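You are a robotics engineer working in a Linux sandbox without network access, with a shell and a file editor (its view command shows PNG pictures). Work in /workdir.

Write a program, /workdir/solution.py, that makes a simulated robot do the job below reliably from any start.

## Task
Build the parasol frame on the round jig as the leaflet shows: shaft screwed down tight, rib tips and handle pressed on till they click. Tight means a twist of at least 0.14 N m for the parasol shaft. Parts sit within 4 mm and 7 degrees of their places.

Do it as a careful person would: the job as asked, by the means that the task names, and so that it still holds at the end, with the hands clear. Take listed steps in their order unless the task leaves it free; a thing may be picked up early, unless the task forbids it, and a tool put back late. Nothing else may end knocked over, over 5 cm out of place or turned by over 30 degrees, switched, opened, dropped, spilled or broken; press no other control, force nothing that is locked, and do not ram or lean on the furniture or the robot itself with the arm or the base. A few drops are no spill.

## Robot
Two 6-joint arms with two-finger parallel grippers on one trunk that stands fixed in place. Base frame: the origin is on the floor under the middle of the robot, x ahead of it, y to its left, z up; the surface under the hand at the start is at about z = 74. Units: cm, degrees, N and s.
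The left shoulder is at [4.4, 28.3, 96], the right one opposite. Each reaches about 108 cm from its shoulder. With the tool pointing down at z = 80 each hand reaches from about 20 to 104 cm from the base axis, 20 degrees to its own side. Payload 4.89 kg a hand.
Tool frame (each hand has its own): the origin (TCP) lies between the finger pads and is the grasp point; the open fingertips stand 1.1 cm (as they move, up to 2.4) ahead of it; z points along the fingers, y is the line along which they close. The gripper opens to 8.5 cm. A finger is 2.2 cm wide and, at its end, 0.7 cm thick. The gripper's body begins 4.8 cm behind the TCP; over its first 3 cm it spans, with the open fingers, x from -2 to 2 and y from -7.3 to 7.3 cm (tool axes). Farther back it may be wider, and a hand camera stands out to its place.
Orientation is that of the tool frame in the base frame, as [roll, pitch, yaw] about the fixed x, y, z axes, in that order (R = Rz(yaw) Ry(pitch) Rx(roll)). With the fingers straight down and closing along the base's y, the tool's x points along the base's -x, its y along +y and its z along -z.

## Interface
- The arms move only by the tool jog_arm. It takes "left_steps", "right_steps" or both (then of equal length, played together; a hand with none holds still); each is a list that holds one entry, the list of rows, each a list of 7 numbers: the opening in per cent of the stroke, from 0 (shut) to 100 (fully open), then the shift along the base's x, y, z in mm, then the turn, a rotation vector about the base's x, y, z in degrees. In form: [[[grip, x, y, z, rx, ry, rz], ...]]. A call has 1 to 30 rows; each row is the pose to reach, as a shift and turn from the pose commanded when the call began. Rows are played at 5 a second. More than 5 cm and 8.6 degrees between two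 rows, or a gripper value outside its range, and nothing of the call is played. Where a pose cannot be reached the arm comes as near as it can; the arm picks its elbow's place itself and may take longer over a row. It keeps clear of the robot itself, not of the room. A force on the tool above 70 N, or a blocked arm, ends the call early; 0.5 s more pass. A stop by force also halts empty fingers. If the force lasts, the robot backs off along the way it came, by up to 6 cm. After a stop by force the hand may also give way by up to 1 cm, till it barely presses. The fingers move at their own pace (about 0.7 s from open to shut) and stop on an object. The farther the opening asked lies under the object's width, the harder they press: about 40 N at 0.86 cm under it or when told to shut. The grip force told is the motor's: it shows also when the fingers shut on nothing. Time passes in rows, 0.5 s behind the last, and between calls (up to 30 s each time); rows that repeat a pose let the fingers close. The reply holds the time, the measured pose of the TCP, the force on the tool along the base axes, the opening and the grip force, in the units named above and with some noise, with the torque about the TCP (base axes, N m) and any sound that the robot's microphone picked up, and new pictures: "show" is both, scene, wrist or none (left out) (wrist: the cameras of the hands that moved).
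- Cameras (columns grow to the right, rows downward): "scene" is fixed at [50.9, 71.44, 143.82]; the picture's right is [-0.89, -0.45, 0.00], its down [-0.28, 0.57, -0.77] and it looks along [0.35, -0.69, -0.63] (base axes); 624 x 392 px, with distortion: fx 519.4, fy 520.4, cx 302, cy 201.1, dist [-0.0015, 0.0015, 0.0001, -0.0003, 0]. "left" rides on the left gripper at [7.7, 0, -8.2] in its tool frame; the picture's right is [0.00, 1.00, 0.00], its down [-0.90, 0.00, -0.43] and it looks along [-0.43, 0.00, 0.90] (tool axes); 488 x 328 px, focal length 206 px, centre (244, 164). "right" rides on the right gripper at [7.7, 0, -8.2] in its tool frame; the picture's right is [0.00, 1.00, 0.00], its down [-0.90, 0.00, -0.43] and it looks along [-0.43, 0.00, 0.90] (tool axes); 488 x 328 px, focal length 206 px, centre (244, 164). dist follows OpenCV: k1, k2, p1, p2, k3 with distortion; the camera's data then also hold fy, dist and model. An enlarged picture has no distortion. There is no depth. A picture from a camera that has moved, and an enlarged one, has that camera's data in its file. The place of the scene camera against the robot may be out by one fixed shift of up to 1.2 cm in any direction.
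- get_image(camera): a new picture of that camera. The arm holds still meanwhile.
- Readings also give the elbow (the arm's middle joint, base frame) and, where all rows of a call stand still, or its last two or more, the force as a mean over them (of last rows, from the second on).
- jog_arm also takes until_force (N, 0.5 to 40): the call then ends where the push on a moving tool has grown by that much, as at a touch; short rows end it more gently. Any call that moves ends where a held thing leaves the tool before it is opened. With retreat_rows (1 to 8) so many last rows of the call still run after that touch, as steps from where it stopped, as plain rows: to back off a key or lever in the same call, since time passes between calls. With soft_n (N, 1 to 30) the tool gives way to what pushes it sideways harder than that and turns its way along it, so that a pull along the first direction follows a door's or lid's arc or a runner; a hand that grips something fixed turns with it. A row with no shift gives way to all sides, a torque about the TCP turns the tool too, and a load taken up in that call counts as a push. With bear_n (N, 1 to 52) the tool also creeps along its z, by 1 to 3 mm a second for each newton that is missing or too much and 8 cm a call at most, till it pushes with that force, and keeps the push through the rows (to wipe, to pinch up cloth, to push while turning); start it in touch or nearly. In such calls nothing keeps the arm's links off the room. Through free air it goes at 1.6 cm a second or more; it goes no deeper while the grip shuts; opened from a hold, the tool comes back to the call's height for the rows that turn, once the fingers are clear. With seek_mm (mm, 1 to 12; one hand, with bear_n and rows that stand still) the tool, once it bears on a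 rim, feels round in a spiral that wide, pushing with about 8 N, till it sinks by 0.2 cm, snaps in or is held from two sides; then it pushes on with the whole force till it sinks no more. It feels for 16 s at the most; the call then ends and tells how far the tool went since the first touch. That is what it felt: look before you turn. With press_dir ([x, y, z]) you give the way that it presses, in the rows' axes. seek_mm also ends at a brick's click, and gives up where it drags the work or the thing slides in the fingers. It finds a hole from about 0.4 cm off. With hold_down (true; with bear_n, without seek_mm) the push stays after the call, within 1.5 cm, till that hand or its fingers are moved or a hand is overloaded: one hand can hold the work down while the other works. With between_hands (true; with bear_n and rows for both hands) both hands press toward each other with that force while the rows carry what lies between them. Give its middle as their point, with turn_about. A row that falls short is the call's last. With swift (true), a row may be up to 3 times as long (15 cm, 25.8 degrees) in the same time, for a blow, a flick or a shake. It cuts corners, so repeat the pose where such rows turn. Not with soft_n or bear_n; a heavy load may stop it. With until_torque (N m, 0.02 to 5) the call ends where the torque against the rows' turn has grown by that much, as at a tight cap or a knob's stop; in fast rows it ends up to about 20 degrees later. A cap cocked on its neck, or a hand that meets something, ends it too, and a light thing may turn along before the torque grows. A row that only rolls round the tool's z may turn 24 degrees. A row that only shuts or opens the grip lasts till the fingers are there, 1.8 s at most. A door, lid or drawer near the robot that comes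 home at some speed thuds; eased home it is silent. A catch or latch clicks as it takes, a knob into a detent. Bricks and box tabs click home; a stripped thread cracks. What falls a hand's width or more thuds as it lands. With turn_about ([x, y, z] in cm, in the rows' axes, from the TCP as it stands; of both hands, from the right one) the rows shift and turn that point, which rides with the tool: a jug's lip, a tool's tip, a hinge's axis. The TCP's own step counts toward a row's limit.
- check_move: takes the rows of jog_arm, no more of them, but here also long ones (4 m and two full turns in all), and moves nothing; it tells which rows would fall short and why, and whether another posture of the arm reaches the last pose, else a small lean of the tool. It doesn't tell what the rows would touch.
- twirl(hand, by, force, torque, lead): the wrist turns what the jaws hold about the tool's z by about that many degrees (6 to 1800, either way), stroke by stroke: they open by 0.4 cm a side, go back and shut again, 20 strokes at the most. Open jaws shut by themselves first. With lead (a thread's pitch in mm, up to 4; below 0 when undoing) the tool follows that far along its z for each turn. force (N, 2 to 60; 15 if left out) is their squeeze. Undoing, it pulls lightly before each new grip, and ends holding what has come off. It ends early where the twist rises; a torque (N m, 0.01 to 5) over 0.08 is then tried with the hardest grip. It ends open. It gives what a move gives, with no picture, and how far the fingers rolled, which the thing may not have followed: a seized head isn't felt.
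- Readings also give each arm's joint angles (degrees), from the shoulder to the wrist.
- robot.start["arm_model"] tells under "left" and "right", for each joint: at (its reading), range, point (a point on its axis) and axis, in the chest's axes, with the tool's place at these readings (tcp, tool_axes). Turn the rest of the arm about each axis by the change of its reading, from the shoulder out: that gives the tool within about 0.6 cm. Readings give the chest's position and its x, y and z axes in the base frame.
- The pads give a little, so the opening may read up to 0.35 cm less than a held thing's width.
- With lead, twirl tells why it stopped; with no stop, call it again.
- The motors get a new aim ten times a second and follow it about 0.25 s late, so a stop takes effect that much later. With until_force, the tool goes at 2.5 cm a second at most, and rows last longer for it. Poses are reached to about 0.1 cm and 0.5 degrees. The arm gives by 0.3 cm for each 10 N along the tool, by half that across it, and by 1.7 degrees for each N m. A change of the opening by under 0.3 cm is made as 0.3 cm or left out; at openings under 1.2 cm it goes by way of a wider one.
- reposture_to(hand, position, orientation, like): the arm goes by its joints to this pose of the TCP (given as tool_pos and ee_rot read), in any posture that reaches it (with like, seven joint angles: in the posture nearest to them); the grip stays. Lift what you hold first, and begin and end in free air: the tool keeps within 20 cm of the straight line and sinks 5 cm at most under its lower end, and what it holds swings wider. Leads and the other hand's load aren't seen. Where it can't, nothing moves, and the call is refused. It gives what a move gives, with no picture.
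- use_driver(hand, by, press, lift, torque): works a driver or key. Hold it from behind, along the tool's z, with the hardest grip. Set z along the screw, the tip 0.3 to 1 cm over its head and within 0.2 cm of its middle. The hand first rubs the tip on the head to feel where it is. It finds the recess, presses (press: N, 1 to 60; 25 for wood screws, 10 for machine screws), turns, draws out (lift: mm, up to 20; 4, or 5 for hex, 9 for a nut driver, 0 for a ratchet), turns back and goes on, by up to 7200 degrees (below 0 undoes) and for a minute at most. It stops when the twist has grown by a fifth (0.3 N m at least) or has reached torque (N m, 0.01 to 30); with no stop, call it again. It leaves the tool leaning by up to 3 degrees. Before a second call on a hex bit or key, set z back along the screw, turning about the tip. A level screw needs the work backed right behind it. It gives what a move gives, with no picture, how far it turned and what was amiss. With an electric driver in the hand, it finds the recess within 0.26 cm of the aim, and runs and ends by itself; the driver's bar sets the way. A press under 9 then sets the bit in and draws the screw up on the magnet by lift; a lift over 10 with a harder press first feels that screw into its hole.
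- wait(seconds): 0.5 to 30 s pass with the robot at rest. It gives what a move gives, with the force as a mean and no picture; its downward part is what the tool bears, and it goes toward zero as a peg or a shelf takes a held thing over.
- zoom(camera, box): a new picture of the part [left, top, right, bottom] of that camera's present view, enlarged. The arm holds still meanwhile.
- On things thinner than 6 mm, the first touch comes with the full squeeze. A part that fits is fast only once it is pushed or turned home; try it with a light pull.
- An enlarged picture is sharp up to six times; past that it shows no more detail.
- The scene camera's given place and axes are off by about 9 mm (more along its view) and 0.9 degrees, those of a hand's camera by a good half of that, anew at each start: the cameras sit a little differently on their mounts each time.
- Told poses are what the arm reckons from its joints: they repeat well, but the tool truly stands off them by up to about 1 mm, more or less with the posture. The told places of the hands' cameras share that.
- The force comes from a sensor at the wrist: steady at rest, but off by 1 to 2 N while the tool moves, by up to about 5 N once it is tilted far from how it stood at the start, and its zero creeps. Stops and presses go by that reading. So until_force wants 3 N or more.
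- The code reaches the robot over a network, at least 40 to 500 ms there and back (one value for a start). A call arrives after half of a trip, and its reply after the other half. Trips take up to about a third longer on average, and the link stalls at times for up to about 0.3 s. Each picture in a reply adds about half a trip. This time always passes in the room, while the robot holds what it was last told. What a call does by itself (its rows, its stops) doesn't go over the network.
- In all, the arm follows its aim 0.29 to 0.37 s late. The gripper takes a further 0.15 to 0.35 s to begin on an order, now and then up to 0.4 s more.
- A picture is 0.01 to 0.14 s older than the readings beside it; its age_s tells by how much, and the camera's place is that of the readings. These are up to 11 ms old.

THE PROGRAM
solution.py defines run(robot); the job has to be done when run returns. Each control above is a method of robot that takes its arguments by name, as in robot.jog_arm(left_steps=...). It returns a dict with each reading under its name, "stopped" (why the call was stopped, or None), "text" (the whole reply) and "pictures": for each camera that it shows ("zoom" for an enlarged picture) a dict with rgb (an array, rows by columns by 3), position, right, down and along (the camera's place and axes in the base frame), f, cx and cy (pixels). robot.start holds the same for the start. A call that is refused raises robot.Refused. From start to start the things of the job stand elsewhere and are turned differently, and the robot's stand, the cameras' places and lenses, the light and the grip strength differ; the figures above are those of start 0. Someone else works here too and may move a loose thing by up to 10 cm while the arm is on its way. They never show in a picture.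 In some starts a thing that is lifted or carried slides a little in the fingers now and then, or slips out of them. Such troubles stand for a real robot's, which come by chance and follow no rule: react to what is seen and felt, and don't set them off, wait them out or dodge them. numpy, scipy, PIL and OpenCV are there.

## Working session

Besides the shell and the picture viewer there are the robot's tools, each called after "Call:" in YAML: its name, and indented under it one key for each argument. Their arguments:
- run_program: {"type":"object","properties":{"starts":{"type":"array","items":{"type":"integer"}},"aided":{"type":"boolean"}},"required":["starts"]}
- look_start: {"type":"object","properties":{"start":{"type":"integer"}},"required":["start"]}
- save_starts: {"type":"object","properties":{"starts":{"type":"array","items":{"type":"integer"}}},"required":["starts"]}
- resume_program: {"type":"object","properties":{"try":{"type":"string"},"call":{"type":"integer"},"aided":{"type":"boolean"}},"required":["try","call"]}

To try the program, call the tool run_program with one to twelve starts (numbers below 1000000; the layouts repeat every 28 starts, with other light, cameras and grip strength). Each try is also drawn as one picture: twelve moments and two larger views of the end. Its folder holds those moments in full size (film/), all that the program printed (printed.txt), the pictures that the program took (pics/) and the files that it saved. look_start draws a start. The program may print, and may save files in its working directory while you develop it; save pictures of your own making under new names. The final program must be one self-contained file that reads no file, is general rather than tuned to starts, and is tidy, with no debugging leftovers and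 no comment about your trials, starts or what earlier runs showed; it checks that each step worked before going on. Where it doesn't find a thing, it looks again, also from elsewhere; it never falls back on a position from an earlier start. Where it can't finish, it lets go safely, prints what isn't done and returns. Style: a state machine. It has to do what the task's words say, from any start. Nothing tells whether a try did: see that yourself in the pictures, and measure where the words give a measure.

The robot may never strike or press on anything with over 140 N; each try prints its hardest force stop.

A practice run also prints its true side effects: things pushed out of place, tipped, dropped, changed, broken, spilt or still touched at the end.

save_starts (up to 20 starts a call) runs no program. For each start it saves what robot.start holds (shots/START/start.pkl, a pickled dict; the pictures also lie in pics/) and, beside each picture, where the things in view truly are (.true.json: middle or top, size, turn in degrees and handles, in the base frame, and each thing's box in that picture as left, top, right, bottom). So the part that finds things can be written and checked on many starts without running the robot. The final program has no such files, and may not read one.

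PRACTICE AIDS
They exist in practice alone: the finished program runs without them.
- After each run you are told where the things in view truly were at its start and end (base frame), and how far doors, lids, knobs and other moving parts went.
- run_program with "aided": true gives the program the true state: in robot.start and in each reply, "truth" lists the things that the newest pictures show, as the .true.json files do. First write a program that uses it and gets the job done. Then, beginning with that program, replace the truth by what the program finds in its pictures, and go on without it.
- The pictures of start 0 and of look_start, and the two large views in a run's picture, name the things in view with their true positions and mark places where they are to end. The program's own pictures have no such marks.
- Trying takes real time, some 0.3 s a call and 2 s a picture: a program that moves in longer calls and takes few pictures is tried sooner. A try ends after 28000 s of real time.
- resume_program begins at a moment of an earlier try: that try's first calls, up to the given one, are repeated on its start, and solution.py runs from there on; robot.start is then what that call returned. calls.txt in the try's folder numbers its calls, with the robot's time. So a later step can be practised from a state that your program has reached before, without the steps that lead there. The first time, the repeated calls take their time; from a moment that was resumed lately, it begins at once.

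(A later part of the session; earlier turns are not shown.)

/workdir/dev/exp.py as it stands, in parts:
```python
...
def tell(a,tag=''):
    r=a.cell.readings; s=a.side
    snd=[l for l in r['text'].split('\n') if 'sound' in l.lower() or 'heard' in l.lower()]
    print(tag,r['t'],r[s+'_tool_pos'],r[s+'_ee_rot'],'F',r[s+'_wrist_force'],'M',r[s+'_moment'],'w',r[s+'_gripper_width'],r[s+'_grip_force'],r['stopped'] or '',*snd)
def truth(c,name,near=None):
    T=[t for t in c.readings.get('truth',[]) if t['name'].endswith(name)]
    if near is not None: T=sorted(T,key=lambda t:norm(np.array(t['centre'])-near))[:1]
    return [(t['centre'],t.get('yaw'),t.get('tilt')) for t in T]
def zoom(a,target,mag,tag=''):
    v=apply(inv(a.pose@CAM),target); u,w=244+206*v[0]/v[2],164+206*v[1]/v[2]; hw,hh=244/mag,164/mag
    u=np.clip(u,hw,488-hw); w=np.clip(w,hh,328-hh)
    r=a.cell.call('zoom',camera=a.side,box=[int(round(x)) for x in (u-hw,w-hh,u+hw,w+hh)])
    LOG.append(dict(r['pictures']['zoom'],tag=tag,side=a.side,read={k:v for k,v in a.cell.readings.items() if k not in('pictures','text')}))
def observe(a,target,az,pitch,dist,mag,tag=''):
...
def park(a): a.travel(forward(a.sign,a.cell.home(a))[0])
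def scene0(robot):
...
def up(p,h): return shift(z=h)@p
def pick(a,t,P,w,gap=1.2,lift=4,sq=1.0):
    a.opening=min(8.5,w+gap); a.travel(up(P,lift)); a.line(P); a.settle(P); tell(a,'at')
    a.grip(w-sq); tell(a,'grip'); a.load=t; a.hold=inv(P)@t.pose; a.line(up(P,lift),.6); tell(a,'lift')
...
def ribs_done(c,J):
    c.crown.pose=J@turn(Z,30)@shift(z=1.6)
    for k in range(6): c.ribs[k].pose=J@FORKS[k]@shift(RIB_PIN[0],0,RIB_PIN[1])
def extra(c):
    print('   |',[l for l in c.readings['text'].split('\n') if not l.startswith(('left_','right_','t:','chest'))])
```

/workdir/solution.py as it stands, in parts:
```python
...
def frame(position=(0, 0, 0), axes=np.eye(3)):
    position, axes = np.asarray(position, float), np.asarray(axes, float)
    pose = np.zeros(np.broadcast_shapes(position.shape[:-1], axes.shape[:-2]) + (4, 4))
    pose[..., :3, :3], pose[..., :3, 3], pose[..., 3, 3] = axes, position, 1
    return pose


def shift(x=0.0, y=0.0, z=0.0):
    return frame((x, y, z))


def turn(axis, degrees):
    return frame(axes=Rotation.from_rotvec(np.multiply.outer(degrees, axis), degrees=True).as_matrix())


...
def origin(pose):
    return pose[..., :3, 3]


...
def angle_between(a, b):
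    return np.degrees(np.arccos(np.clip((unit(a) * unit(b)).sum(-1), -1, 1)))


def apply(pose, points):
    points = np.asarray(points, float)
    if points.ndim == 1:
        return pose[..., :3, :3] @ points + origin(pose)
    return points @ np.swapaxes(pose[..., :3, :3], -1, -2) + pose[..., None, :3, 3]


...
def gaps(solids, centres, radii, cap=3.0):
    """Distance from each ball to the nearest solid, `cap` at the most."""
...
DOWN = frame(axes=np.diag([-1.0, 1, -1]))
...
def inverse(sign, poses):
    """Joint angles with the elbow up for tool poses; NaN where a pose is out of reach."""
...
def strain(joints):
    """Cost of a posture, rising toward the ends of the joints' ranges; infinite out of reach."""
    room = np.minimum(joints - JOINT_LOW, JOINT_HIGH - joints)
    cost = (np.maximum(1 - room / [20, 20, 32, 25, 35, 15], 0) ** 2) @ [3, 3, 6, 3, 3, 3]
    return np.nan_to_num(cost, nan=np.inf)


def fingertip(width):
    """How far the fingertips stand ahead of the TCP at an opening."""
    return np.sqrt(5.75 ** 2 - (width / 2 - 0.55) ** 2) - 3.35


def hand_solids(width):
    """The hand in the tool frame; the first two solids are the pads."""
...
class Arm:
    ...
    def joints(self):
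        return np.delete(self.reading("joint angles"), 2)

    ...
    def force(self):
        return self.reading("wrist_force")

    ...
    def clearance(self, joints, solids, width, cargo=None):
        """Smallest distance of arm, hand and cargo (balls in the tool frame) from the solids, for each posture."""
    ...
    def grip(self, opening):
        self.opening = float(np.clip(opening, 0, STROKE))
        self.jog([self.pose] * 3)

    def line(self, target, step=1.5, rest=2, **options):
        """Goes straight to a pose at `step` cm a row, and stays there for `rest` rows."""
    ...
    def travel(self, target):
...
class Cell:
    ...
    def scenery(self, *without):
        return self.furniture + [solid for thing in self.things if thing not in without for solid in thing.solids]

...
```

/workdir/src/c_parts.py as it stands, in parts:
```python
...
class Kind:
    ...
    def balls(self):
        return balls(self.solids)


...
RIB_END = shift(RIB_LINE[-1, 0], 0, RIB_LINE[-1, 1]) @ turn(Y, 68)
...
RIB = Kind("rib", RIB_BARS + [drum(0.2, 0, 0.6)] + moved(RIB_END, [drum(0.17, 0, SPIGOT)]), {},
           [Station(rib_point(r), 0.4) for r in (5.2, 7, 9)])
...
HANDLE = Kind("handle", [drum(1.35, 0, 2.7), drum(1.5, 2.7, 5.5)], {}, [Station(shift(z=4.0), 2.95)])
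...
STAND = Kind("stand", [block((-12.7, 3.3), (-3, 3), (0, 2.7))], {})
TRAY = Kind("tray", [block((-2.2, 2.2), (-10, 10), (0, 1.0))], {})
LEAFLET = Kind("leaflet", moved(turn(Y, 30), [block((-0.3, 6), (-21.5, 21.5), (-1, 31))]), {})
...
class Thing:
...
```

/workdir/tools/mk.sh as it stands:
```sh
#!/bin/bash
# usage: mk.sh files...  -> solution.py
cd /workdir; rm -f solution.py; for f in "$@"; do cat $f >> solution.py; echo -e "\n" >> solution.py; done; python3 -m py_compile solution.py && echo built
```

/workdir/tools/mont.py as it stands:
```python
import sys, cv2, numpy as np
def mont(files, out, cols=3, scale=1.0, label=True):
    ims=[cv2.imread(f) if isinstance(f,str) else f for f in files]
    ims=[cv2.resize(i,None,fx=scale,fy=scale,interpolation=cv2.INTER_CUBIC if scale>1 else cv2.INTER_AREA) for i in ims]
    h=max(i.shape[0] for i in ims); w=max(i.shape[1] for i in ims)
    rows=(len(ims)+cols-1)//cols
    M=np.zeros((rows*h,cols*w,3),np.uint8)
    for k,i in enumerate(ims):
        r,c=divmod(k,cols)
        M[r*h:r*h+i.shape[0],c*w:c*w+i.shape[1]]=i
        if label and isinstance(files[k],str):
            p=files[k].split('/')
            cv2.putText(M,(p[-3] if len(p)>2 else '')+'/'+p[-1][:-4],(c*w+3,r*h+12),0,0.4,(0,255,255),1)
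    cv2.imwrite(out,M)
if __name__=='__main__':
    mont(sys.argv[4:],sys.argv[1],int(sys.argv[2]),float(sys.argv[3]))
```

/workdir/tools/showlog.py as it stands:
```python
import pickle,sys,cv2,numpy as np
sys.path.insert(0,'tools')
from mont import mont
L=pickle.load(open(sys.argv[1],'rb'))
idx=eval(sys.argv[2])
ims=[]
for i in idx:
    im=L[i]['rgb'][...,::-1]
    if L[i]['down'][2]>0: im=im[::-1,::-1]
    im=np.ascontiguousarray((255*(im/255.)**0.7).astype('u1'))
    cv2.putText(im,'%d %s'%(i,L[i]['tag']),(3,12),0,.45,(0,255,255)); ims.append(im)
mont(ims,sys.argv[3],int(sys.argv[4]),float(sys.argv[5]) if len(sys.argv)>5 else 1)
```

```bash
cd /workdir && cat > src/e_planning.py <<'E'
# ---------------------------------------------------------------- choosing grips

PAD_POINTS = [(0, 1.1, 0), (0, 0.7, 0.3), (0, 0.33, 0.8), (0.55, 0.5, 1.2), (-0.55, 0.5, 1.2),
              (0.6, 0.18, 2.0), (-0.6, 0.18, 2.0), (0.85, 0.22, 2.8), (-0.85, 0.22, 2.8)]
PLAY = 0.9
LIFT = 3.5


class Grasps(NamedTuple):
    poses: np.ndarray
    widths: np.ndarray
    costs: np.ndarray


class Carry(NamedTuple):
    """One arm takes a part with the tool at `pick` and brings it to `goal`; `hold` is its pose in the tool frame."""
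    cost: float
    arm: Arm
    width: float
    hold: np.ndarray
    pick: np.ndarray
    goal: np.ndarray


def grasp_pose(station, tilt, aside, depth):
    return station.pose @ turn(Y, tilt) @ DOWN @ shift(-aside, 0, depth - fingertip(station.width))


@lru_cache(maxsize=None)
def grasps(kind):
    """All tool poses, in the part's frame, in which only the pads touch it."""
    found = []
    for station in kind.stations:
        hand = balls(hand_solids(station.width)[4:])
        for tilt, (aside, depth, cost) in itertools.product(range(-180, 180, 10), PAD_POINTS):
            pose = grasp_pose(station, tilt, aside, depth)
            if gaps(kind.solids, apply(pose, hand[:, :3]), hand[:, 3]).min() > 0.2:
                found.append((pose, station.width, station.cost + cost))
    return Grasps(*map(np.array, zip(*found)))


class Stop:
    """Costs of holding a part in each of several poses (columns) with each grasp (rows), and of coming to them."""

    def __init__(self, arm, options, poses, way_out, solids):
        self.arm, self.options, self.solids = arm, options, solids
        self.tools = poses @ options.poses[:, None]
        self.joints = np.stack([inverse(arm.sign, frame(share * way_out) @ self.tools) for share in (0, 0.5, 1)], 2)
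        lean = angle_between(self.tools[..., :3, 2], -Z)
        self.costs = strain(self.joints).max(2) + (lean / 50) ** 2 + 2 * np.abs(self.tools[..., 2, 1])
        self.costs[~(np.ptp(self.joints, axis=2).max(-1) < 60)] = np.inf

    def check(self, rows):
        """Adds the cost of tight clearance to these rows."""
        for width in set(self.options.widths[rows]):
            chosen = np.zeros(self.costs.shape, bool)
            chosen[rows[self.options.widths[rows] == width]] = True
            chosen &= np.isfinite(self.costs)
            if chosen.any():
                room = self.arm.clearance(self.joints[chosen], self.solids, width + PLAY).min(1)
                self.costs[chosen] += np.where(room > 0.07, 2.0 * np.maximum(0.6 - room, 0), np.inf)


def best_carry(options, goals, take, give):
    """The cheapest grasp that serves at both stops, or None."""
    checked = np.zeros(len(options.costs), bool)
    while True:
        total = options.costs + take.costs.min(1) + give.costs.min(1)
        order = np.argsort(total)[:np.isfinite(total).sum()]
        if not len(order):
            return None
        if checked[order[0]]:
            row = order[0]
            return Carry(total[row], take.arm, options.widths[row], inv(options.poses[row]),
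                         take.tools[row, take.costs[row].argmin()], goals[give.costs[row].argmin()])
        rows = order[~checked[order]][:12]
        take.check(rows)
        give.check(rows[np.isfinite(take.costs[rows].min(1))])
        checked[rows] = True


def plan_carry(arm, part, start, goals, way_out):
    options, solids = grasps(part.kind), arm.cell.scenery(part)
    spins = turn(Z, np.arange(0, 360, 15)) if part.kind is not RIB else np.eye(4)[None]
    return best_carry(options, goals, Stop(arm, options, start @ spins, LIFT * Z, solids), Stop(arm, options, goals, way_out, solids))
E
cat >> dev/exp.py <<'E'
import time
SP=turn(Z,np.arange(0,360,15))
def plan(a,t,goal,h):
    t0=time.time(); p=plan_carry(a,t,t.pose,goal@SP,h*goal[:3,2])
    if p is None: print('no plan',time.time()-t0); return
    Q=p.goal@inv(p.hold)
    print('plan',t.kind.name,round(p.cost,1),'pick z',p.pick[:3,2],inverse(a.sign,p.pick).round(),'place z',Q[:3,2],inverse(a.sign,Q).round(),origin(p.hold),round(time.time()-t0,1)); return p
def shaft_done(c,J):
    ribs_done(c,J); c.keeper.pose=J@shift(z=5); c.shaft.pose=J@shift(z=5.9)
    c.handle=Thing(HANDLE,shift(88.4,-25.8,75.37)@turn(Z,-73)@turn(Y,86.4)@shift(z=-2.75)); c.things.append(c.handle)
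E
sed -i 's/TRAY = Kind("tray", \[block((-2.2, 2.2), (-10, 10), (0, 1.0))\]/TRAY = Kind("tray", [block((-2.2, 2.2), (-10, 10), (0, 0.8))]/' src/c_parts.py
cat > dev/e4.py <<'E'
def main(robot):
    c,J=scene0(robot); R,L=c.right,c.left; shaft_done(c,J)
    park(L)
    p=plan(R,c.runner,J@shift(z=9.9),11.7); Q=p.goal@inv(p.hold)
    pick(R,c.runner,p.pick,p.width,.9); R.travel(up(Q,11.7)); R.line(up(Q,11.7))
    observe(L,origin(J)+21*Z,-60,75,25,4,'pre'); print(truth(c,'runner'))
    R.line(up(Q,9),.15,until_force=5); tell(R,'in'); zoom(L,origin(J)+21*Z,4,'in')
    R.line(up(Q,-.2),.4,until_force=5); tell(R,'in'); print(origin(Q)); zoom(L,origin(J)+11*Z,4,'in'); print(truth(c,'runner'))
    R.grip(p.width+1); R.load=None; R.line(R.pose@shift(z=-5))
    p=plan(R,c.handle,J@shift(z=17.9),3.7); Q=p.goal@inv(p.hold)
    pick(R,c.handle,p.pick,p.width,.9); R.travel(up(Q,3.7)); R.line(up(Q,3.7)); zoom(L,origin(J)+21*Z,4,'pre'); print(truth(c,'handle')); print(origin(Q))
    for i in range(5):
        R.line(up(Q,-2),.15,until_force=9); tell(R,'in'); extra(c)
        if R.force[2]>42: break
    zoom(L,origin(J)+21*Z,4,'in'); print(truth(c,'handle'))
    R.grip(p.width+1); R.load=None; R.line(R.pose@shift(z=-5)); zoom(L,origin(J)+21*Z,4,'rel'); print(truth(c,'handle'))
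    goal=c.ribs[3].pose@RIB_END; ax=goal[:3,2]; t=c.tips[0]
    p=plan(R,t,goal,2); Q=p.goal@inv(p.hold)
    pick(R,t,up(p.pick,.15),p.width,.9); Q=Q@shift(z=-.15); zoom(R,origin(t.pose),3,'held'); R.travel(frame(2*ax)@Q); R.line(frame(2*ax)@Q); print(origin(Q))
    observe(L,origin(goal)+ax,-60,65,22,5,'pre'); print(truth(c,'tip',origin(goal)))
    for i in range(5):
        R.line(frame(-1.2*ax)@Q,.12,until_force=6); tell(R,'in'); extra(c); print((origin(R.pose)-origin(Q))@ax,R.force@ax)
        if R.force@ax>30: break
    zoom(L,origin(goal)+ax,5,'in')
    R.grip(p.width+1); R.load=None; R.line(R.pose@shift(z=-5)); zoom(L,origin(goal)+ax,5,'rel'); print(truth(c,'tip',origin(goal)),apply(goal,[0,0,1.3]))
E
tools/mk.sh src/[a-e]_*.py dev/exp.py dev/e4.py; python3 - <<'E'
exec(open('/workdir/solution.py').read())
class Rb: start=pickle.load(open('/workdir/shots/0/start.pkl','rb'))
c,J=scene0(Rb); R=c.right; shaft_done(c,J)
plan(R,c.runner,J@shift(z=9.9),11.7); plan(R,c.handle,J@shift(z=17.9),3.7)
c.handle.pose=J@shift(z=17.9); c.runner.pose=J@shift(z=9.9)
for k in range(6): plan(R,c.tips[0],c.ribs[k].pose@RIB_END,2); plan(c.left,c.tips[0],c.ribs[k].pose@RIB_END,2)
E
```

```text
built
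plan runner 1.3 pick z [ 0.13  0.48 -0.87] [  5.  70.  40. 121.  62. -67.] place z [ 0.5   0.   -0.87] [ 24.  49.  70. 147. 102.  21.] [1.4  0.   4.09] 0.2
plan handle 2.4 pick z [-0.13  0.43 -0.9 ] [  -6.   65.   45.   99.   66. -116.] place z [ 0.84 -0.22 -0.5 ] [  31.   51.   73.  174.  129. -152.] [-3.46  0.    3.63] 0.1
no plan 0.22238469123840332
plan rib tip 3.8 pick z [ 0.17  0.01 -0.98] [ 40.  69.  38. 114.  97.  43.] place z [ 0.58  0.04 -0.82] [ 14.  65.  48. 147. 100.  39.] [1.88 0.   1.99] 0.4
plan rib tip 2.6 pick z [ 0.  0. -1.] [  4.  37.  99. 136.  90.   1.] place z [ 0.26  0.36 -0.9 ] [ 28.  66.  40. 130.  79. -57.] [1.3  0.   2.07] 0.1
plan rib tip 3.3 pick z [ 0.17  0.01 -0.98] [ 40.  69.  38. 114.  97.  43.] place z [ 0.    0.53 -0.85] [ 16.  58.  49.  97. 121. 109.] [1.88 0.   1.99] 0.4
plan rib tip 1.9 pick z [ 0.  0. -1.] [  4.  37.  99. 136.  90.   1.] place z [-0.32  0.19 -0.93] [  25.   55.   51.   93.   72. -127.] [1.3  0.   2.07] 0.4
plan rib tip 3.3 pick z [ 0.17  0.01 -0.98] [  40.   69.   38.  114.   97. -137.] place z [-0.46  0.26 -0.85] [ 19.  54.  52.  74.  96. -10.] [-1.88  0.    1.99] 0.2
plan rib tip 3.4 pick z [ 0.  0. -1.] [  4.  37.  99. 136.  90.   1.] place z [-0.53  0.27 -0.8 ] [ 10.  50.  61.  81.  69. 160.] [1.3  0.   2.07] 0.5
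plan rib tip 3.3 pick z [ 0.17  0.01 -0.98] [ 40.  69.  38. 114.  97.  43.] place z [-0.46 -0.26 -0.85] [  22.   57.   47.   84.   65. -133.] [1.88 0.   1.99] 0.4
plan rib tip 1.9 pick z [ 0.  0. -1.] [  4.  37.  99. 136.  90.   1.] place z [-0.   -0.37 -0.93] [ 15.  56.  51. 101. 111. 106.] [1.3  0.   2.07] 0.4
plan rib tip 3.8 pick z [ 0.17  0.01 -0.98] [ 40.  69.  38. 114.  97.  43.] place z [ 0.25 -0.52 -0.82] [ 24.  62.  51. 142.  69. -58.] [1.88 0.   1.99] 0.4
plan rib tip 2.7 pick z [ 0.  0. -1.] [  4.  37.  99. 136.  90.   1.] place z [ 0.44  0.04 -0.9 ] [ 13.  67.  39. 132.  93.  39.] [1.3  0.   2.07] 0.2
plan rib tip 11.3 pick z [ 0.5   0.03 -0.87] [ 44.  65.  54. 140. 112.  43.] place z [ 0.43 -0.75 -0.51] [ 12.  82.  26. 157.  50.   3.] [1.98 0.   1.53] 0.3
```

```bash
cd /workdir && sed -i 's/pick(R,t,up(p.pick,.15),p.width,.9); Q=Q@shift(z=-.15);/pick(R,t,p.pick,p.width,.9);/' dev/e4.py && tools/mk.sh src/[a-e]_*.py dev/exp.py dev/e4.py; tail -1 runs/010_start0/calls.txt
```

```text
built
265 557.1 s jog_arm
```

Call:
resume_program:
  try: "010_start0"
  call: 265
  aided: true

```text
start 0: the program ran to its end; ended at 699 s after 70 calls; force stops 0; side effects: pf tip0 on the floor; picture: runs/011_start0/film.png
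truly, at the start (base frame, cm): red crown middle [67.4, -12.4, 76.8], turned -132.0 degrees; parasol rib middle [82.2, 34.0, 78.2], turned -19.0 degrees; parasol rib middle [81.2, 31.0, 78.2], turned -19.0 degrees; parasol rib middle [80.2, 28.1, 78.2], turned -19.0 degrees; parasol rib middle [79.2, 25.2, 78.2], turned -19.0 degrees; parasol rib middle [78.2, 22.2, 78.2], turned -19.0 degrees; parasol rib middle [77.2, 19.3, 78.2], turned -19.0 degrees; keeper disc middle [97.6, -43.8, 74.4], turned -157.0 degrees; red runner middle [94.3, -7.9, 75.6], turned 33.0 degrees; red rib tip middle [67.8, -24.3, 75.2], turned -87.0 degrees; red rib tip middle [67.9, -27.4, 75.2], turned -87.0 degrees; red rib tip middle [68.1, -30.5, 75.2], turned -87.0 degrees; red rib tip middle [68.3, -33.6, 75.2], turned -87.0 degrees; red rib tip middle [68.4, -36.7, 75.2], turned -87.0 degrees; red rib tip middle [68.6, -39.8, 75.2], turned -87.0 degrees; parasol shaft middle [75.8, -25.2, 81.9], turned -91.0 degrees
truly, at the end (base frame, cm): red crown middle [82.2, 1.0, 78.4], turned -155.0 degrees; parasol rib middle [73.7, -3.9, 80.7], turned -149.0 degrees; parasol rib middle [73.7, 5.9, 80.7], turned 152.0 degrees; parasol rib middle [82.2, -8.8, 80.7], turned -89.0 degrees; parasol rib middle [82.2, 10.8, 80.7], turned 91.0 degrees; parasol rib middle [90.7, -3.9, 80.7], turned -28.0 degrees; parasol rib middle [90.7, 5.9, 80.7], turned 31.0 degrees; keeper disc middle [82.2, 1.0, 79.5], turned -98.0 degrees; red runner middle [82.3, 1.0, 85.5], turned -42.0 degrees; red rib tip middle [63.7, -37.3, 0.5], turned -92.0 degrees; red rib tip middle [67.9, -27.4, 75.2], turned -87.0 degrees; red rib tip middle [68.1, -30.5, 75.2], turned -87.0 degrees; red rib tip middle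 [68.3, -33.6, 75.2], turned -87.0 degrees; parasol shaft middle [82.2, 1.0, 87.4], turned -119.0 degrees; red handle middle [82.2, 1.0, 95.4], turned 165.0 degrees; wooden parts block middle [75.9, -20.2, 75.3], turned -91.0 degrees
   | ["right joints allow a turn about the tool's z of: [10.0, -330.0]", "stopped in row 12 (right hand): the force on the tool changed by as much as was asked; the commanded pose now lies on the row's line, as far along as the tool got"]
1.0919173400827178 1.8870232715589168
in 691.0 [66.47, -9.27, 84.8] [-149.9, 22.3, 30.0] F [-1.0, -2.4, 0.1] M [0.26, 0.06, -0.13] w 0.0 30.6 stopped in row 3 (right hand): the force on the tool changed by as much as was asked; the commanded pose now lies on the row's line, as far along as the tool got
   | ["right joints allow a turn about the tool's z of: [10.0, -330.0]", "stopped in row 3 (right hand): the force on the tool changed by as much as was asked; the commanded pose now lies on the row's line, as far along as the tool got"]
1.0919173400827178 1.953046056855351
in 692.2 [66.48, -9.27, 84.8] [-149.8, 22.5, 30.1] F [-1.5, -2.9, 1.0] M [0.25, 0.08, -0.12] w 0.0 30.5 stopped in row 3 (right hand): the force on the tool changed by as much as was asked; the commanded pose now lies on the row's line, as far along as the tool got
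   | ["right joints allow a turn about the tool's z of: [10.0, -330.0]", "stopped in row 3 (right hand): the force on the tool changed by as much as was asked; the commanded pose now lies on the row's line, as far along as the tool got"]
1.0838876923623775 2.923470340588176
in 693.4 [66.47, -9.28, 84.79] [-149.8, 22.1, 30.1] F [-0.9, -2.5, 0.1] M [0.26, 0.08, -0.13] w 0.0 30.4 stopped in row 3 (right hand): the force on the tool changed by as much as was asked; the commanded pose now lies on the row's line, as far along as the tool got
   | ["right joints allow a turn about the tool's z of: [10.0, -330.0]", "stopped in row 3 (right hand): the force on the tool changed by as much as was asked; the commanded pose now lies on the row's line, as far along as the tool got"]
1.0928071934213959 1.9191087723803288
in 694.6 [66.47, -9.28, 84.79] [-149.8, 22.1, 30.1] F [-0.8, -2.3, 0.0] M [0.24, 0.09, -0.11] w 0.0 30.4 stopped in row 3 (right hand): the force on the tool changed by as much as was asked; the commanded pose now lies on the row's line, as far along as the tool got
   | ["right joints allow a turn about the tool's z of: [10.0, -330.0]", "stopped in row 3 (right hand): the force on the tool changed by as much as was asked; the commanded pose now lies on the row's line, as far along as the tool got"]
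1.0928071934213959 1.7086332503786976
[([67.9, -27.4, 75.2], -87.0, 90)] [66.26 -8.2  82.76]
```

```bash
cd /workdir && sed -e "s/stopped in row \([0-9]*\) (right hand): the force on the tool changed by as much as was asked; the commanded pose now lies on the row's line, as far along as the tool got/STOP\1/g" -e "s/\"right joints allow[^\"]*\"//" runs/011_start0/printed.txt | head -36 | cut -c1-260; python3 tools/showlog.py runs/011_start0/log.pkl "[0,2,3,5,6,7]" tmp/m.png 3
```

```text
plan runner 1.3 pick z [ 0.13  0.48 -0.87] [  5.  70.  40. 121.  62. -67.] place z [ 0.5   0.   -0.87] [ 24.  49.  70. 147. 102.  21.] [1.4  0.   4.09] 0.2
at 580.0 [94.12, -8.74, 78.27] [-179.5, 30.1, -104.8] F [-0.3, -2.2, 0.3] M [0.25, 0.0, -0.04] w 3.32 0.0 
grip 581.9 [94.12, -8.74, 78.27] [-179.5, 30.1, -104.8] F [-0.2, -2.1, 0.2] M [0.26, 0.01, -0.03] w 2.35 32.7 
lift 584.4 [94.03, -8.65, 82.2] [-179.8, 29.8, -105.0] F [0.2, -2.0, -0.8] M [0.31, 0.05, -0.03] w 2.35 32.1 
[([82.2, 1.0, 97.1], -42.0, 0)]
in 602.9 [81.36, 1.03, 97.21] [179.9, 29.8, -179.8] F [-0.1, -0.2, 0.4] M [0.01, 0.06, -0.04] w 2.35 31.8 
in 608.9 [81.37, 0.99, 88.16] [179.9, 29.9, 179.7] F [-0.8, -0.2, 3.8] M [-0.02, 0.01, -0.03] w 2.35 32.3 
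[81.37  1.   88.14]
[([82.3, 1.0, 85.5], -42.0, 1)]
plan handle 2.4 pick z [-0.13  0.43 -0.9 ] [  -6.   65.   45.   99.   66. -116.] place z [ 0.84 -0.22 -0.5 ] [  31.   51.   73.  174.  129. -152.] [-3.46  0.    3.63] 0.1
at 629.0 [89.0, -27.72, 76.92] [-179.5, 26.5, -73.2] F [-1.0, -2.6, -0.9] M [0.42, -0.1, -0.14] w 3.85 0.1 
grip 630.9 [89.0, -27.72, 76.94] [-179.5, 26.5, -73.2] F [-0.6, -2.5, -0.3] M [0.39, -0.09, -0.14] w 2.97 35.5 
lift 633.4 [88.97, -27.67, 80.87] [179.6, 26.3, -73.1] F [-0.4, -2.0, -0.7] M [0.3, -0.02, -0.13] w 2.97 35.3 
[]
[80.84  1.36 96.71]
in 645.9 [80.86, 1.38, 97.58] [-179.9, -60.2, -15.2] F [-1.3, 2.1, 2.2] M [-0.15, -0.13, -0.22] w 2.97 35.5 STOP18
   | [, "STOP18"]
in 647.8 [80.85, 1.4, 97.57] [-179.8, -60.5, -15.4] F [-0.6, 2.4, 2.1] M [-0.16, -0.05, -0.29] w 2.97 35.5 STOP6
   | [, "STOP6"]
in 649.6 [80.83, 1.38, 97.58] [-180.0, -60.4, -14.8] F [-0.3, 1.7, 1.4] M [-0.1, -0.13, -0.18] w 2.97 35.1 STOP6
   | [, "STOP6"]
in 651.4 [80.85, 1.37, 97.59] [-179.9, -60.2, -15.0] F [-0.7, 1.8, 1.9] M [-0.12, -0.11, -0.2] w 2.97 35.5 STOP6
   | [, "STOP6"]
in 653.1 [80.86, 1.37, 97.59] [-179.7, -60.0, -15.2] F [-1.0, 2.0, 2.6] M [-0.12, -0.07, -0.22] w 2.97 35.4 STOP6
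   | [, "STOP6"]
[]
[]
plan rib tip 3.4 pick z [ 0.  0. -1.] [  4.  37.  99. 136.  90.   1.] place z [-0.53  0.27 -0.8 ] [ 10.  50.  61.  81.  69. 160.] [1.3  0.   2.07] 0.5
at 672.7 [67.74, -24.3, 77.42] [179.8, 0.3, -177.3] F [-0.1, -1.0, -0.1] M [0.14, -0.01, -0.01] w 1.91 0.1 
grip 674.6 [67.82, -24.29, 77.81] [179.7, 0.4, -177.3] F [-1.5, -1.0, 9.2] M [0.15, 0.06, -0.02] w 0.64 38.6 
lift 676.3 [67.7, -24.31, 80.87] [179.9, -0.1, -176.8] F [-0.2, -0.8, -0.3] M [0.13, -0.01, -0.01] w 0.0 30.3 stopped in row 7 (right hand): the held thing left the tool; the commanded pose is now the measured one
[67.36 -8.76 84.42]
[([67.9, -27.4, 75.2], -87.0, 90)]
in 689.8 [66.47, -9.27, 84.8] [-149.9, 22.3, 30.0] F [-1.0, -2.5, -0.2] M [0.31, 0.04, -0.17] w 0.0 30.2 STOP12
   | [, "STOP12"]
1.0919173400827178 1.8870232715589168
```

View /workdir/tmp/m.png

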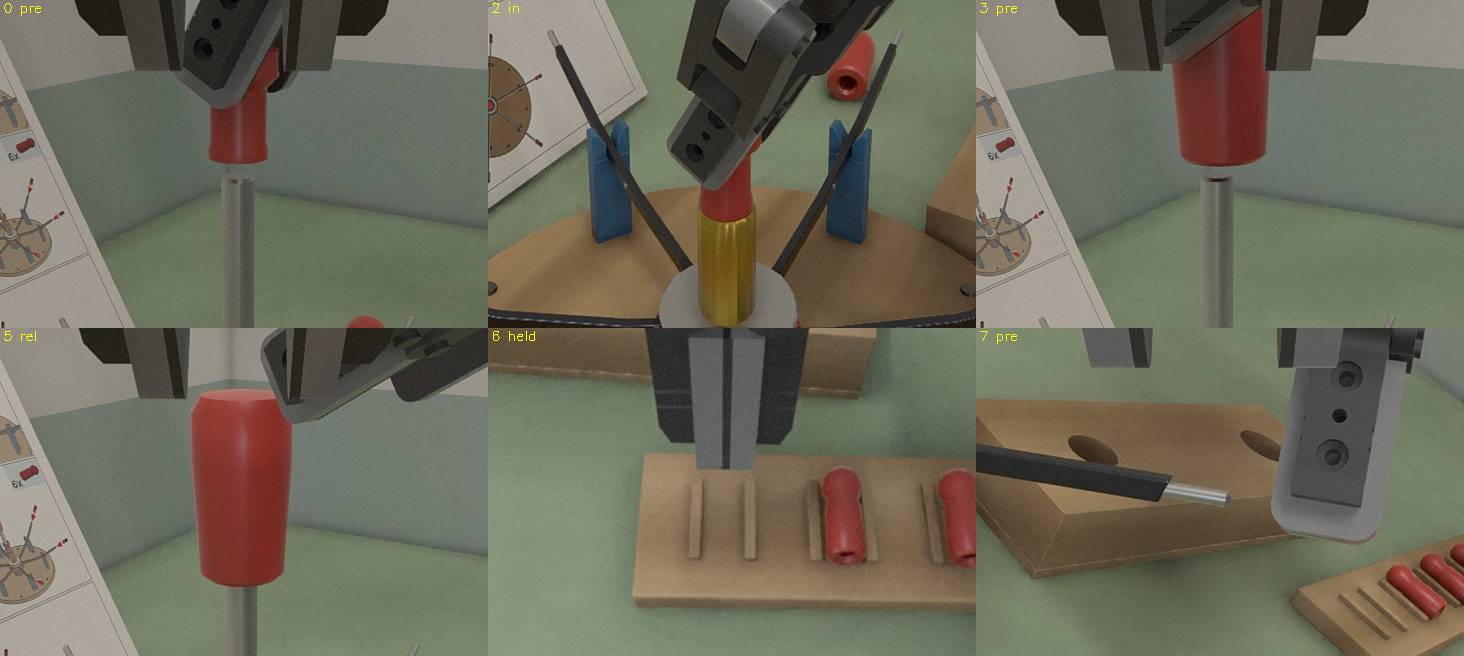

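```bash
cd /workdir && python3 - <<'E'
s=open('dev/exp.py').read()
s=s.replace("r['stopped'] or '',*snd)","(r['stopped'] or '')[:70],*snd)")
s=s.replace("if 'sound' in l.lower() or 'heard' in l.lower()]","if not l.startswith(('left','right','t:','chest','stopped'))]")
open('dev/exp.py','w').write(s)
E
cat > dev/e5.py <<'E'
def main(robot):
    c,J=scene0(robot); R,L=c.right,c.left; shaft_done(c,J); c.things.remove(c.tips[0])
    p=plan(R,c.handle,J@shift(z=18.77),3.7); Q=p.goal@inv(p.hold)
    c.handle.pose=J@shift(z=18.77); c.runner.pose=J@shift(z=9.9)
    R.grip(4.5); R.travel(Q@shift(z=-5)); R.line(Q); R.line(Q); R.grip(0)
    for i in range(9):
        R.line(up(R.pose,-.2)); tell(R,'h')
        if R.force[2]>45: break
    print([k for k in c.readings if not k.startswith(('left','right'))])
    R.grip(4.5); R.line(R.pose@shift(z=-5))
    R.grip(1.3); P=shift(72,-36,76.4)@turn(Z,3)@DOWN
    P=shift(66,-15,76.4)@turn(Z,3)@DOWN
    R.travel(up(P,3)); R.line(up(P,.5)); R.line(up(P,-.6),.06,until_force=3); tell(R,'table'); R.line(up(P,4))
    for k,rb in((1,3),(2,4)):
        goal=c.ribs[rb].pose@RIB_END; ax=goal[:3,2]; t=c.tips[k]
        p=plan(R,t,goal,2); Q=p.goal@inv(p.hold)
        R.grip(1.5); R.travel(up(p.pick,3)); R.line(up(p.pick,.4)); R.line(up(p.pick,-.6),.06,until_force=3); tell(R,'rails')
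        if k==1: observe(L,origin(t.pose),-15,85,22,6,'rails')
        R.grip(.7); tell(R,'grip')
        if k==1: zoom(L,origin(t.pose),6,'grip')
        R.grip(0); tell(R,'grip')
        if k==1: zoom(L,origin(t.pose),6,'grip')
        R.load=t; R.hold=inv(R.pose)@t.pose; R.hold[1,3]=0; Q=p.goal@inv(frame(origin(R.hold),p.hold[:3,:3])); R.line(up(R.pose,3),.5); tell(R,'lift')
        if k==1: zoom(L,origin(t.pose),6,'lift'); park(L)
        R.travel(frame(2*ax)@Q); R.line(frame(2*ax)@Q)
        observe(L,origin(goal)+ax,-60 if k==1 else -10,65,22,5,'pre')
        R.line(frame(-.5*ax)@Q,.12,until_force=6); tell(R,'in'); zoom(L,origin(goal)+ax,5,'in')
        for i in range(7):
            R.line(frame(-.2*ax)@R.pose); tell(R,'%.2f %.1f'%((origin(R.pose)-origin(Q))@ax,R.force@ax))
            if R.force@ax>30: break
        R.line(frame(.02*(R.force@ax)*ax)@R.pose)
        R.grip(p.width+1); R.load=None; R.line(R.pose@shift(z=-5)); zoom(L,origin(goal)+ax,5,'rel'); print(truth(c,'tip',origin(goal)),apply(goal,[0,0,1.3]))
        park(L)
E
tools/mk.sh src/[a-e]_*.py dev/exp.py dev/e5.py; tail -1 runs/011_start0/calls.txt
```

```text
built
335 698.7 s zoom
```

Call:
resume_program:
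  try: "011_start0"
  call: 335
  aided: true

```text
start 0: the program crashed; ended at 701 s after 1 calls; force stops 0; side effects: pf tip0 on the floor; picture: runs/012_start0/film.png
truly, at the start (base frame, cm): red crown middle [67.4, -12.4, 76.8], turned -132.0 degrees; parasol rib middle [82.2, 34.0, 78.2], turned -19.0 degrees; parasol rib middle [81.2, 31.0, 78.2], turned -19.0 degrees; parasol rib middle [80.2, 28.1, 78.2], turned -19.0 degrees; parasol rib middle [79.2, 25.2, 78.2], turned -19.0 degrees; parasol rib middle [78.2, 22.2, 78.2], turned -19.0 degrees; parasol rib middle [77.2, 19.3, 78.2], turned -19.0 degrees; keeper disc middle [97.6, -43.8, 74.4], turned -157.0 degrees; red runner middle [94.3, -7.9, 75.6], turned 33.0 degrees; red rib tip middle [67.8, -24.3, 75.2], turned -87.0 degrees; red rib tip middle [67.9, -27.4, 75.2], turned -87.0 degrees; red rib tip middle [68.1, -30.5, 75.2], turned -87.0 degrees; red rib tip middle [68.3, -33.6, 75.2], turned -87.0 degrees; red rib tip middle [68.4, -36.7, 75.2], turned -87.0 degrees; red rib tip middle [68.6, -39.8, 75.2], turned -87.0 degrees; parasol shaft middle [75.8, -25.2, 81.9], turned -91.0 degrees
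truly, at the end (base frame, cm): red crown middle [82.2, 1.0, 78.4], turned -155.0 degrees; parasol rib middle [73.7, -3.9, 80.7], turned -149.0 degrees; parasol rib middle [73.7, 5.9, 80.7], turned 152.0 degrees; parasol rib middle [82.2, -8.8, 80.7], turned -89.0 degrees; parasol rib middle [82.2, 10.8, 80.7], turned 91.0 degrees; parasol rib middle [90.7, -3.9, 80.7], turned -28.0 degrees; parasol rib middle [90.7, 5.9, 80.7], turned 31.0 degrees; keeper disc middle [82.2, 1.0, 79.5], turned -98.0 degrees; red runner middle [82.3, 1.0, 85.5], turned -42.0 degrees; red rib tip middle [63.7, -37.3, 0.5], turned -92.0 degrees; red rib tip middle [67.9, -27.4, 75.2], turned -87.0 degrees; red rib tip middle [68.1, -30.5, 75.2], turned -87.0 degrees; red rib tip middle [68.3, -33.6, 75.2], turned -87.0 degrees; parasol shaft middle [82.2, 1.0, 87.4], turned -119.0 degrees; red handle middle [82.2, 1.0, 95.4], turned 165.0 degrees; wooden parts block middle [75.9, -20.2, 75.3], turned -91.0 degrees
plan handle 2.4 pick z [-0.13  0.43 -0.9 ] [  -6.   65.   45.   99.   66. -116.] place z [ 0.84 -0.22 -0.5 ] [  31.   50.   73.  173.  129. -152.] [-3.46  0.    3.63] 0.1
Traceback (most recent call last):
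  File "solution.py", line 662, in run
    try: main(robot)
         ~~~~^^^^^^^
  File "solution.py", line 685, in main
    R.grip(4.5); R.travel(Q@shift(z=-5)); R.line(Q); R.line(Q); R.grip(0)
                 ~~~~~~~~^^^^^^^^^^^^^^^
  File "solution.py", line 494, in travel
    for posture in self.route(goal):
                   ~~~~~~~~~~^^^^^^
  File "solution.py", line 450, in route
    raise Trouble(f"no room for the {self.side} arm where it has to go")
<run_path>.Trouble: no room for the right arm where it has to go
```

```bash
cd /workdir; sed -i 's/    R.grip(4.5); R.travel(Q@shift(z=-5))/    park(L); R.grip(4.5); R.travel(Q@shift(z=-5))/' dev/e5.py; tools/mk.sh src/[a-e]_*.py dev/exp.py dev/e5.py
```

```text
built
```

Call:
resume_program:
  try: "011_start0"
  call: 335
  aided: true

```text
start 0: the program ran to its end; ended at 876 s after 84 calls; force stops 0; side effects: pf tip0 on the floor; picture: runs/013_start0/film.png
truly, at the start (base frame, cm): red crown middle [67.4, -12.4, 76.8], turned -132.0 degrees; parasol rib middle [82.2, 34.0, 78.2], turned -19.0 degrees; parasol rib middle [81.2, 31.0, 78.2], turned -19.0 degrees; parasol rib middle [80.2, 28.1, 78.2], turned -19.0 degrees; parasol rib middle [79.2, 25.2, 78.2], turned -19.0 degrees; parasol rib middle [78.2, 22.2, 78.2], turned -19.0 degrees; parasol rib middle [77.2, 19.3, 78.2], turned -19.0 degrees; keeper disc middle [97.6, -43.8, 74.4], turned -157.0 degrees; red runner middle [94.3, -7.9, 75.6], turned 33.0 degrees; red rib tip middle [67.8, -24.3, 75.2], turned -87.0 degrees; red rib tip middle [67.9, -27.4, 75.2], turned -87.0 degrees; red rib tip middle [68.1, -30.5, 75.2], turned -87.0 degrees; red rib tip middle [68.3, -33.6, 75.2], turned -87.0 degrees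; red rib tip middle [68.4, -36.7, 75.2], turned -87.0 degrees; red rib tip middle [68.6, -39.8, 75.2], turned -87.0 degrees; parasol shaft middle [75.8, -25.2, 81.9], turned -91.0 degrees
truly, at the end (base frame, cm): red crown middle [82.2, 1.0, 78.4], turned -152.0 degrees; parasol rib middle [73.7, -3.9, 80.7], turned -149.0 degrees; parasol rib middle [73.7, 5.9, 80.7], turned 151.0 degrees; parasol rib middle [82.2, -8.8, 80.7], turned -88.0 degrees; parasol rib middle [82.2, 10.8, 80.7], turned 91.0 degrees; parasol rib middle [90.7, -3.9, 80.7], turned -29.0 degrees; parasol rib middle [90.7, 5.9, 80.7], turned 31.0 degrees; keeper disc middle [82.2, 1.0, 79.5], turned -94.0 degrees; red runner middle [82.3, 1.0, 85.5], turned -38.0 degrees; red rib tip middle [63.7, -37.3, 0.5], turned -92.0 degrees; red rib tip middle [68.1, -27.4, 75.2], turned -84.0 degrees; red rib tip middle [82.3, -17.5, 82.8], turned -172.0 degrees; red rib tip middle [68.3, -33.7, 75.2], turned -87.0 degrees; red rib tip middle [68.5, -36.8, 75.2], turned -87.0 degrees; red rib tip middle [68.6, -39.9, 75.2], turned -87.0 degrees; parasol shaft middle [82.2, 1.0, 87.4], turned -115.0 degrees
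in 800.3 [66.59, -9.36, 85.0] [-149.6, 22.0, 30.2] F [-0.7, -2.5, 0.6] M [0.27, 0.04, -0.14] w 0.0 0.0 stopped in row 11 (right hand): the force on the tool changed by as mu
1.06 8.9 801.8 [66.62, -9.35, 84.99] [-149.6, 22.2, 30.3] F [-6.4, -5.6, 3.0] M [0.25, 0.1, -0.12] w 0.0 0.1 
1.04 14.4 803.1 [66.64, -9.34, 84.99] [-149.5, 22.6, 30.5] F [-11.1, -8.0, 4.7] M [0.17, 0.21, -0.04] w 0.0 0.1 
1.01 18.7 804.4 [66.67, -9.34, 84.98] [-149.5, 22.8, 30.6] F [-14.1, -10.2, 7.2] M [0.18, 0.31, -0.03] w 0.0 0.0 
0.99 24.6 805.7 [66.69, -9.32, 84.98] [-149.4, 23.2, 30.7] F [-19.4, -13.0, 8.0] M [0.14, 0.5, 0.04] w 0.0 0.0 
0.95 32.3 807.0 [66.72, -9.31, 84.97] [-149.3, 23.5, 30.9] F [-25.1, -16.2, 12.4] M [0.08, 0.6, 0.1] w 0.0 20.0 
[([68.1, -27.3, 75.2], -84.0, 90)] [66.26 -8.2  82.76]
plan rib tip 1.9 pick z [ 0.  0. -1.] [ -2.  36. 101. 137.  90.  -5.] place z [-0.   -0.37 -0.93] [ 15.  56.  51. 101. 111. 106.] [1.3  0.   2.07] 0.3
rails 828.3 [68.17, -30.56, 77.45] [179.8, 0.2, -176.8] F [0.3, -1.1, 1.6] M [0.15, 0.05, 0.0] w 1.47 0.0 stopped in row 9 (right hand): the force on the tool changed by as muc
grip 830.2 [68.13, -30.55, 77.51] [-179.7, 0.4, -176.8] F [-0.2, -0.3, 2.0] M [0.04, 0.02, 0.0] w 0.97 21.1 
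grip 836.3 [68.13, -30.54, 77.51] [-179.7, 0.4, -176.8] F [0.0, -0.4, 2.3] M [0.05, 0.03, 0.0] w 0.97 21.9 
lift 838.6 [68.11, -30.51, 80.42] [-179.7, 0.4, -176.8] F [0.5, -0.8, 0.1] M [0.12, 0.11, -0.01] w 0.97 21.7 
in 856.5 [82.21, -17.06, 84.96] [-179.9, 22.1, 90.1] F [0.5, -0.3, -0.7] M [-0.06, 0.04, 0.01] w 0.97 21.5 stopped in row 16 (right hand): the force on the tool changed by as mu
0.46 4.3 857.9 [82.22, -17.01, 85.01] [-179.9, 22.2, 90.0] F [0.0, -4.3, 0.9] M [-0.1, 0.01, 0.02] w 0.97 21.0 
0.42 6.6 859.2 [82.2, -16.98, 84.98] [-179.9, 22.4, 90.0] F [0.3, -6.4, 1.7] M [-0.18, 0.02, 0.02] w 0.97 21.4 
0.11 4.9 860.7 [82.23, -16.69, 84.88] [-179.9, 22.3, 90.0] F [-0.5, -4.9, 1.0] M [-0.16, -0.05, 0.06] w 0.97 21.3  heard: snap
0.04 6.6 862.0 [82.26, -16.62, 84.85] [-179.8, 22.2, 89.9] F [0.2, -6.3, 2.0] M [-0.25, 0.03, 0.03] w 0.97 21.5 
-0.02 11.2 863.4 [82.31, -16.57, 84.83] [-179.8, 22.5, 89.9] F [-0.6, -10.8, 3.1] M [-0.36, -0.08, 0.08] w 0.97 20.9 
-0.04 13.4 864.7 [82.34, -16.55, 84.82] [-179.8, 22.7, 89.8] F [-0.6, -12.9, 3.8] M [-0.41, -0.1, 0.08] w 0.97 21.2 
-0.14 16.2 866.0 [82.33, -16.47, 84.76] [-179.9, 22.8, 89.8] F [-0.5, -15.8, 4.2] M [-0.44, -0.08, 0.09] w 0.92 20.7 
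[([82.3, -17.5, 82.8], -172.0, 67)] [ 82.2  -17.41  82.76]
```

```bash
cd /workdir && head -18 runs/013_start0/printed.txt | cut -c1-230; python3 tools/showlog.py runs/013_start0/log.pkl "[0,1,2,3,7,9]" tmp/m.png 3
```

```text
plan handle 2.4 pick z [-0.13  0.43 -0.9 ] [  -6.   65.   45.   99.   66. -116.] place z [ 0.84 -0.22 -0.5 ] [  31.   50.   73.  173.  129. -152.] [-3.46  0.    3.63] 0.1
h 724.3 [80.84, 1.38, 97.54] [-179.9, -60.1, -15.3] F [-1.9, 2.1, 3.4] M [-0.18, -0.15, -0.22] w 2.97 39.6 
h 725.6 [80.82, 1.38, 97.53] [-179.7, -60.3, -15.5] F [-1.5, 2.1, 6.9] M [-0.2, -0.15, -0.24] w 2.97 39.3 
h 727.0 [80.82, 1.39, 97.53] [-179.6, -60.4, -15.6] F [-1.6, 2.1, 8.4] M [-0.22, -0.2, -0.24] w 2.97 39.7 
h 728.3 [80.79, 1.39, 97.52] [-179.4, -60.5, -15.7] F [-1.4, 1.9, 12.0] M [-0.21, -0.2, -0.22] w 2.97 40.3 
h 729.6 [80.8, 1.4, 97.51] [-179.3, -60.7, -15.9] F [-1.3, 2.3, 15.6] M [-0.21, -0.2, -0.24] w 2.97 39.1 
h 730.9 [80.81, 1.39, 97.5] [-179.1, -60.9, -16.0] F [-1.3, 2.2, 18.9] M [-0.24, -0.21, -0.24] w 2.97 39.2 
h 732.2 [80.79, 1.39, 97.48] [-178.8, -61.1, -16.3] F [-1.4, 2.3, 22.2] M [-0.25, -0.34, -0.25] w 2.97 39.4 
h 733.5 [80.77, 1.41, 97.46] [-178.6, -61.3, -16.5] F [-1.4, 1.5, 25.1] M [-0.25, -0.37, -0.24] w 2.97 40.5 
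h 734.8 [80.74, 1.35, 97.36] [-178.9, -61.2, -16.3] F [0.3, 2.4, 27.2] M [-0.3, -0.33, -0.26] w 2.97 39.7  heard: snap
['stopped', 'text', 't', 'chest position', 'chest axes', '5.03 times; it has an f, cx and cy of its own', 'truth', 'pictures', 'arm_model', 'heard']
table 754.9 [65.97, -14.97, 76.43] [180.0, -0.2, -176.9] F [0.3, -0.8, -0.3] M [0.13, 0.06, 0.0] w 1.28 0.1 stopped in row 11 (right hand): the force on the tool changed by as mu
plan rib tip 3.4 pick z [ 0.  0. -1.] [  1.  37. 100. 137.  90.  -2.] place z [-0.53  0.27 -0.8 ] [ 10.  50.  61.  81.  69. 160.] [1.3  0.   2.07] 0.5
rails 767.2 [68.01, -27.37, 77.44] [179.9, -0.3, -177.1] F [-1.1, -1.2, 2.2] M [0.15, 0.0, -0.02] w 1.12 0.0 stopped in row 11 (right hand): the force on the tool changed by as mu
grip 776.0 [67.97, -27.4, 77.52] [179.9, -0.1, -177.1] F [-1.2, -1.1, 5.6] M [0.14, 0.0, -0.01] w 0.99 22.3 
grip 777.5 [67.99, -27.4, 77.56] [179.9, -0.2, -177.1] F [-1.1, -0.9, 6.5] M [0.1, 0.1, -0.01] w 0.97 40.1 
lift 779.0 [67.98, -27.39, 79.71] [179.9, -0.1, -177.1] F [0.1, -1.0, -0.6] M [0.16, 0.02, -0.01] w 0.0 0.1 stopped in row 5 (right hand): the held thing left the tool; the comma
in 800.3 [66.59, -9.36, 85.0] [-149.6, 22.0, 30.2] F [-0.7, -2.5, 0.6] M [0.27, 0.04, -0.14] w 0.0 0.0 stopped in row 11 (right hand): the force on the tool changed by as mu
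```

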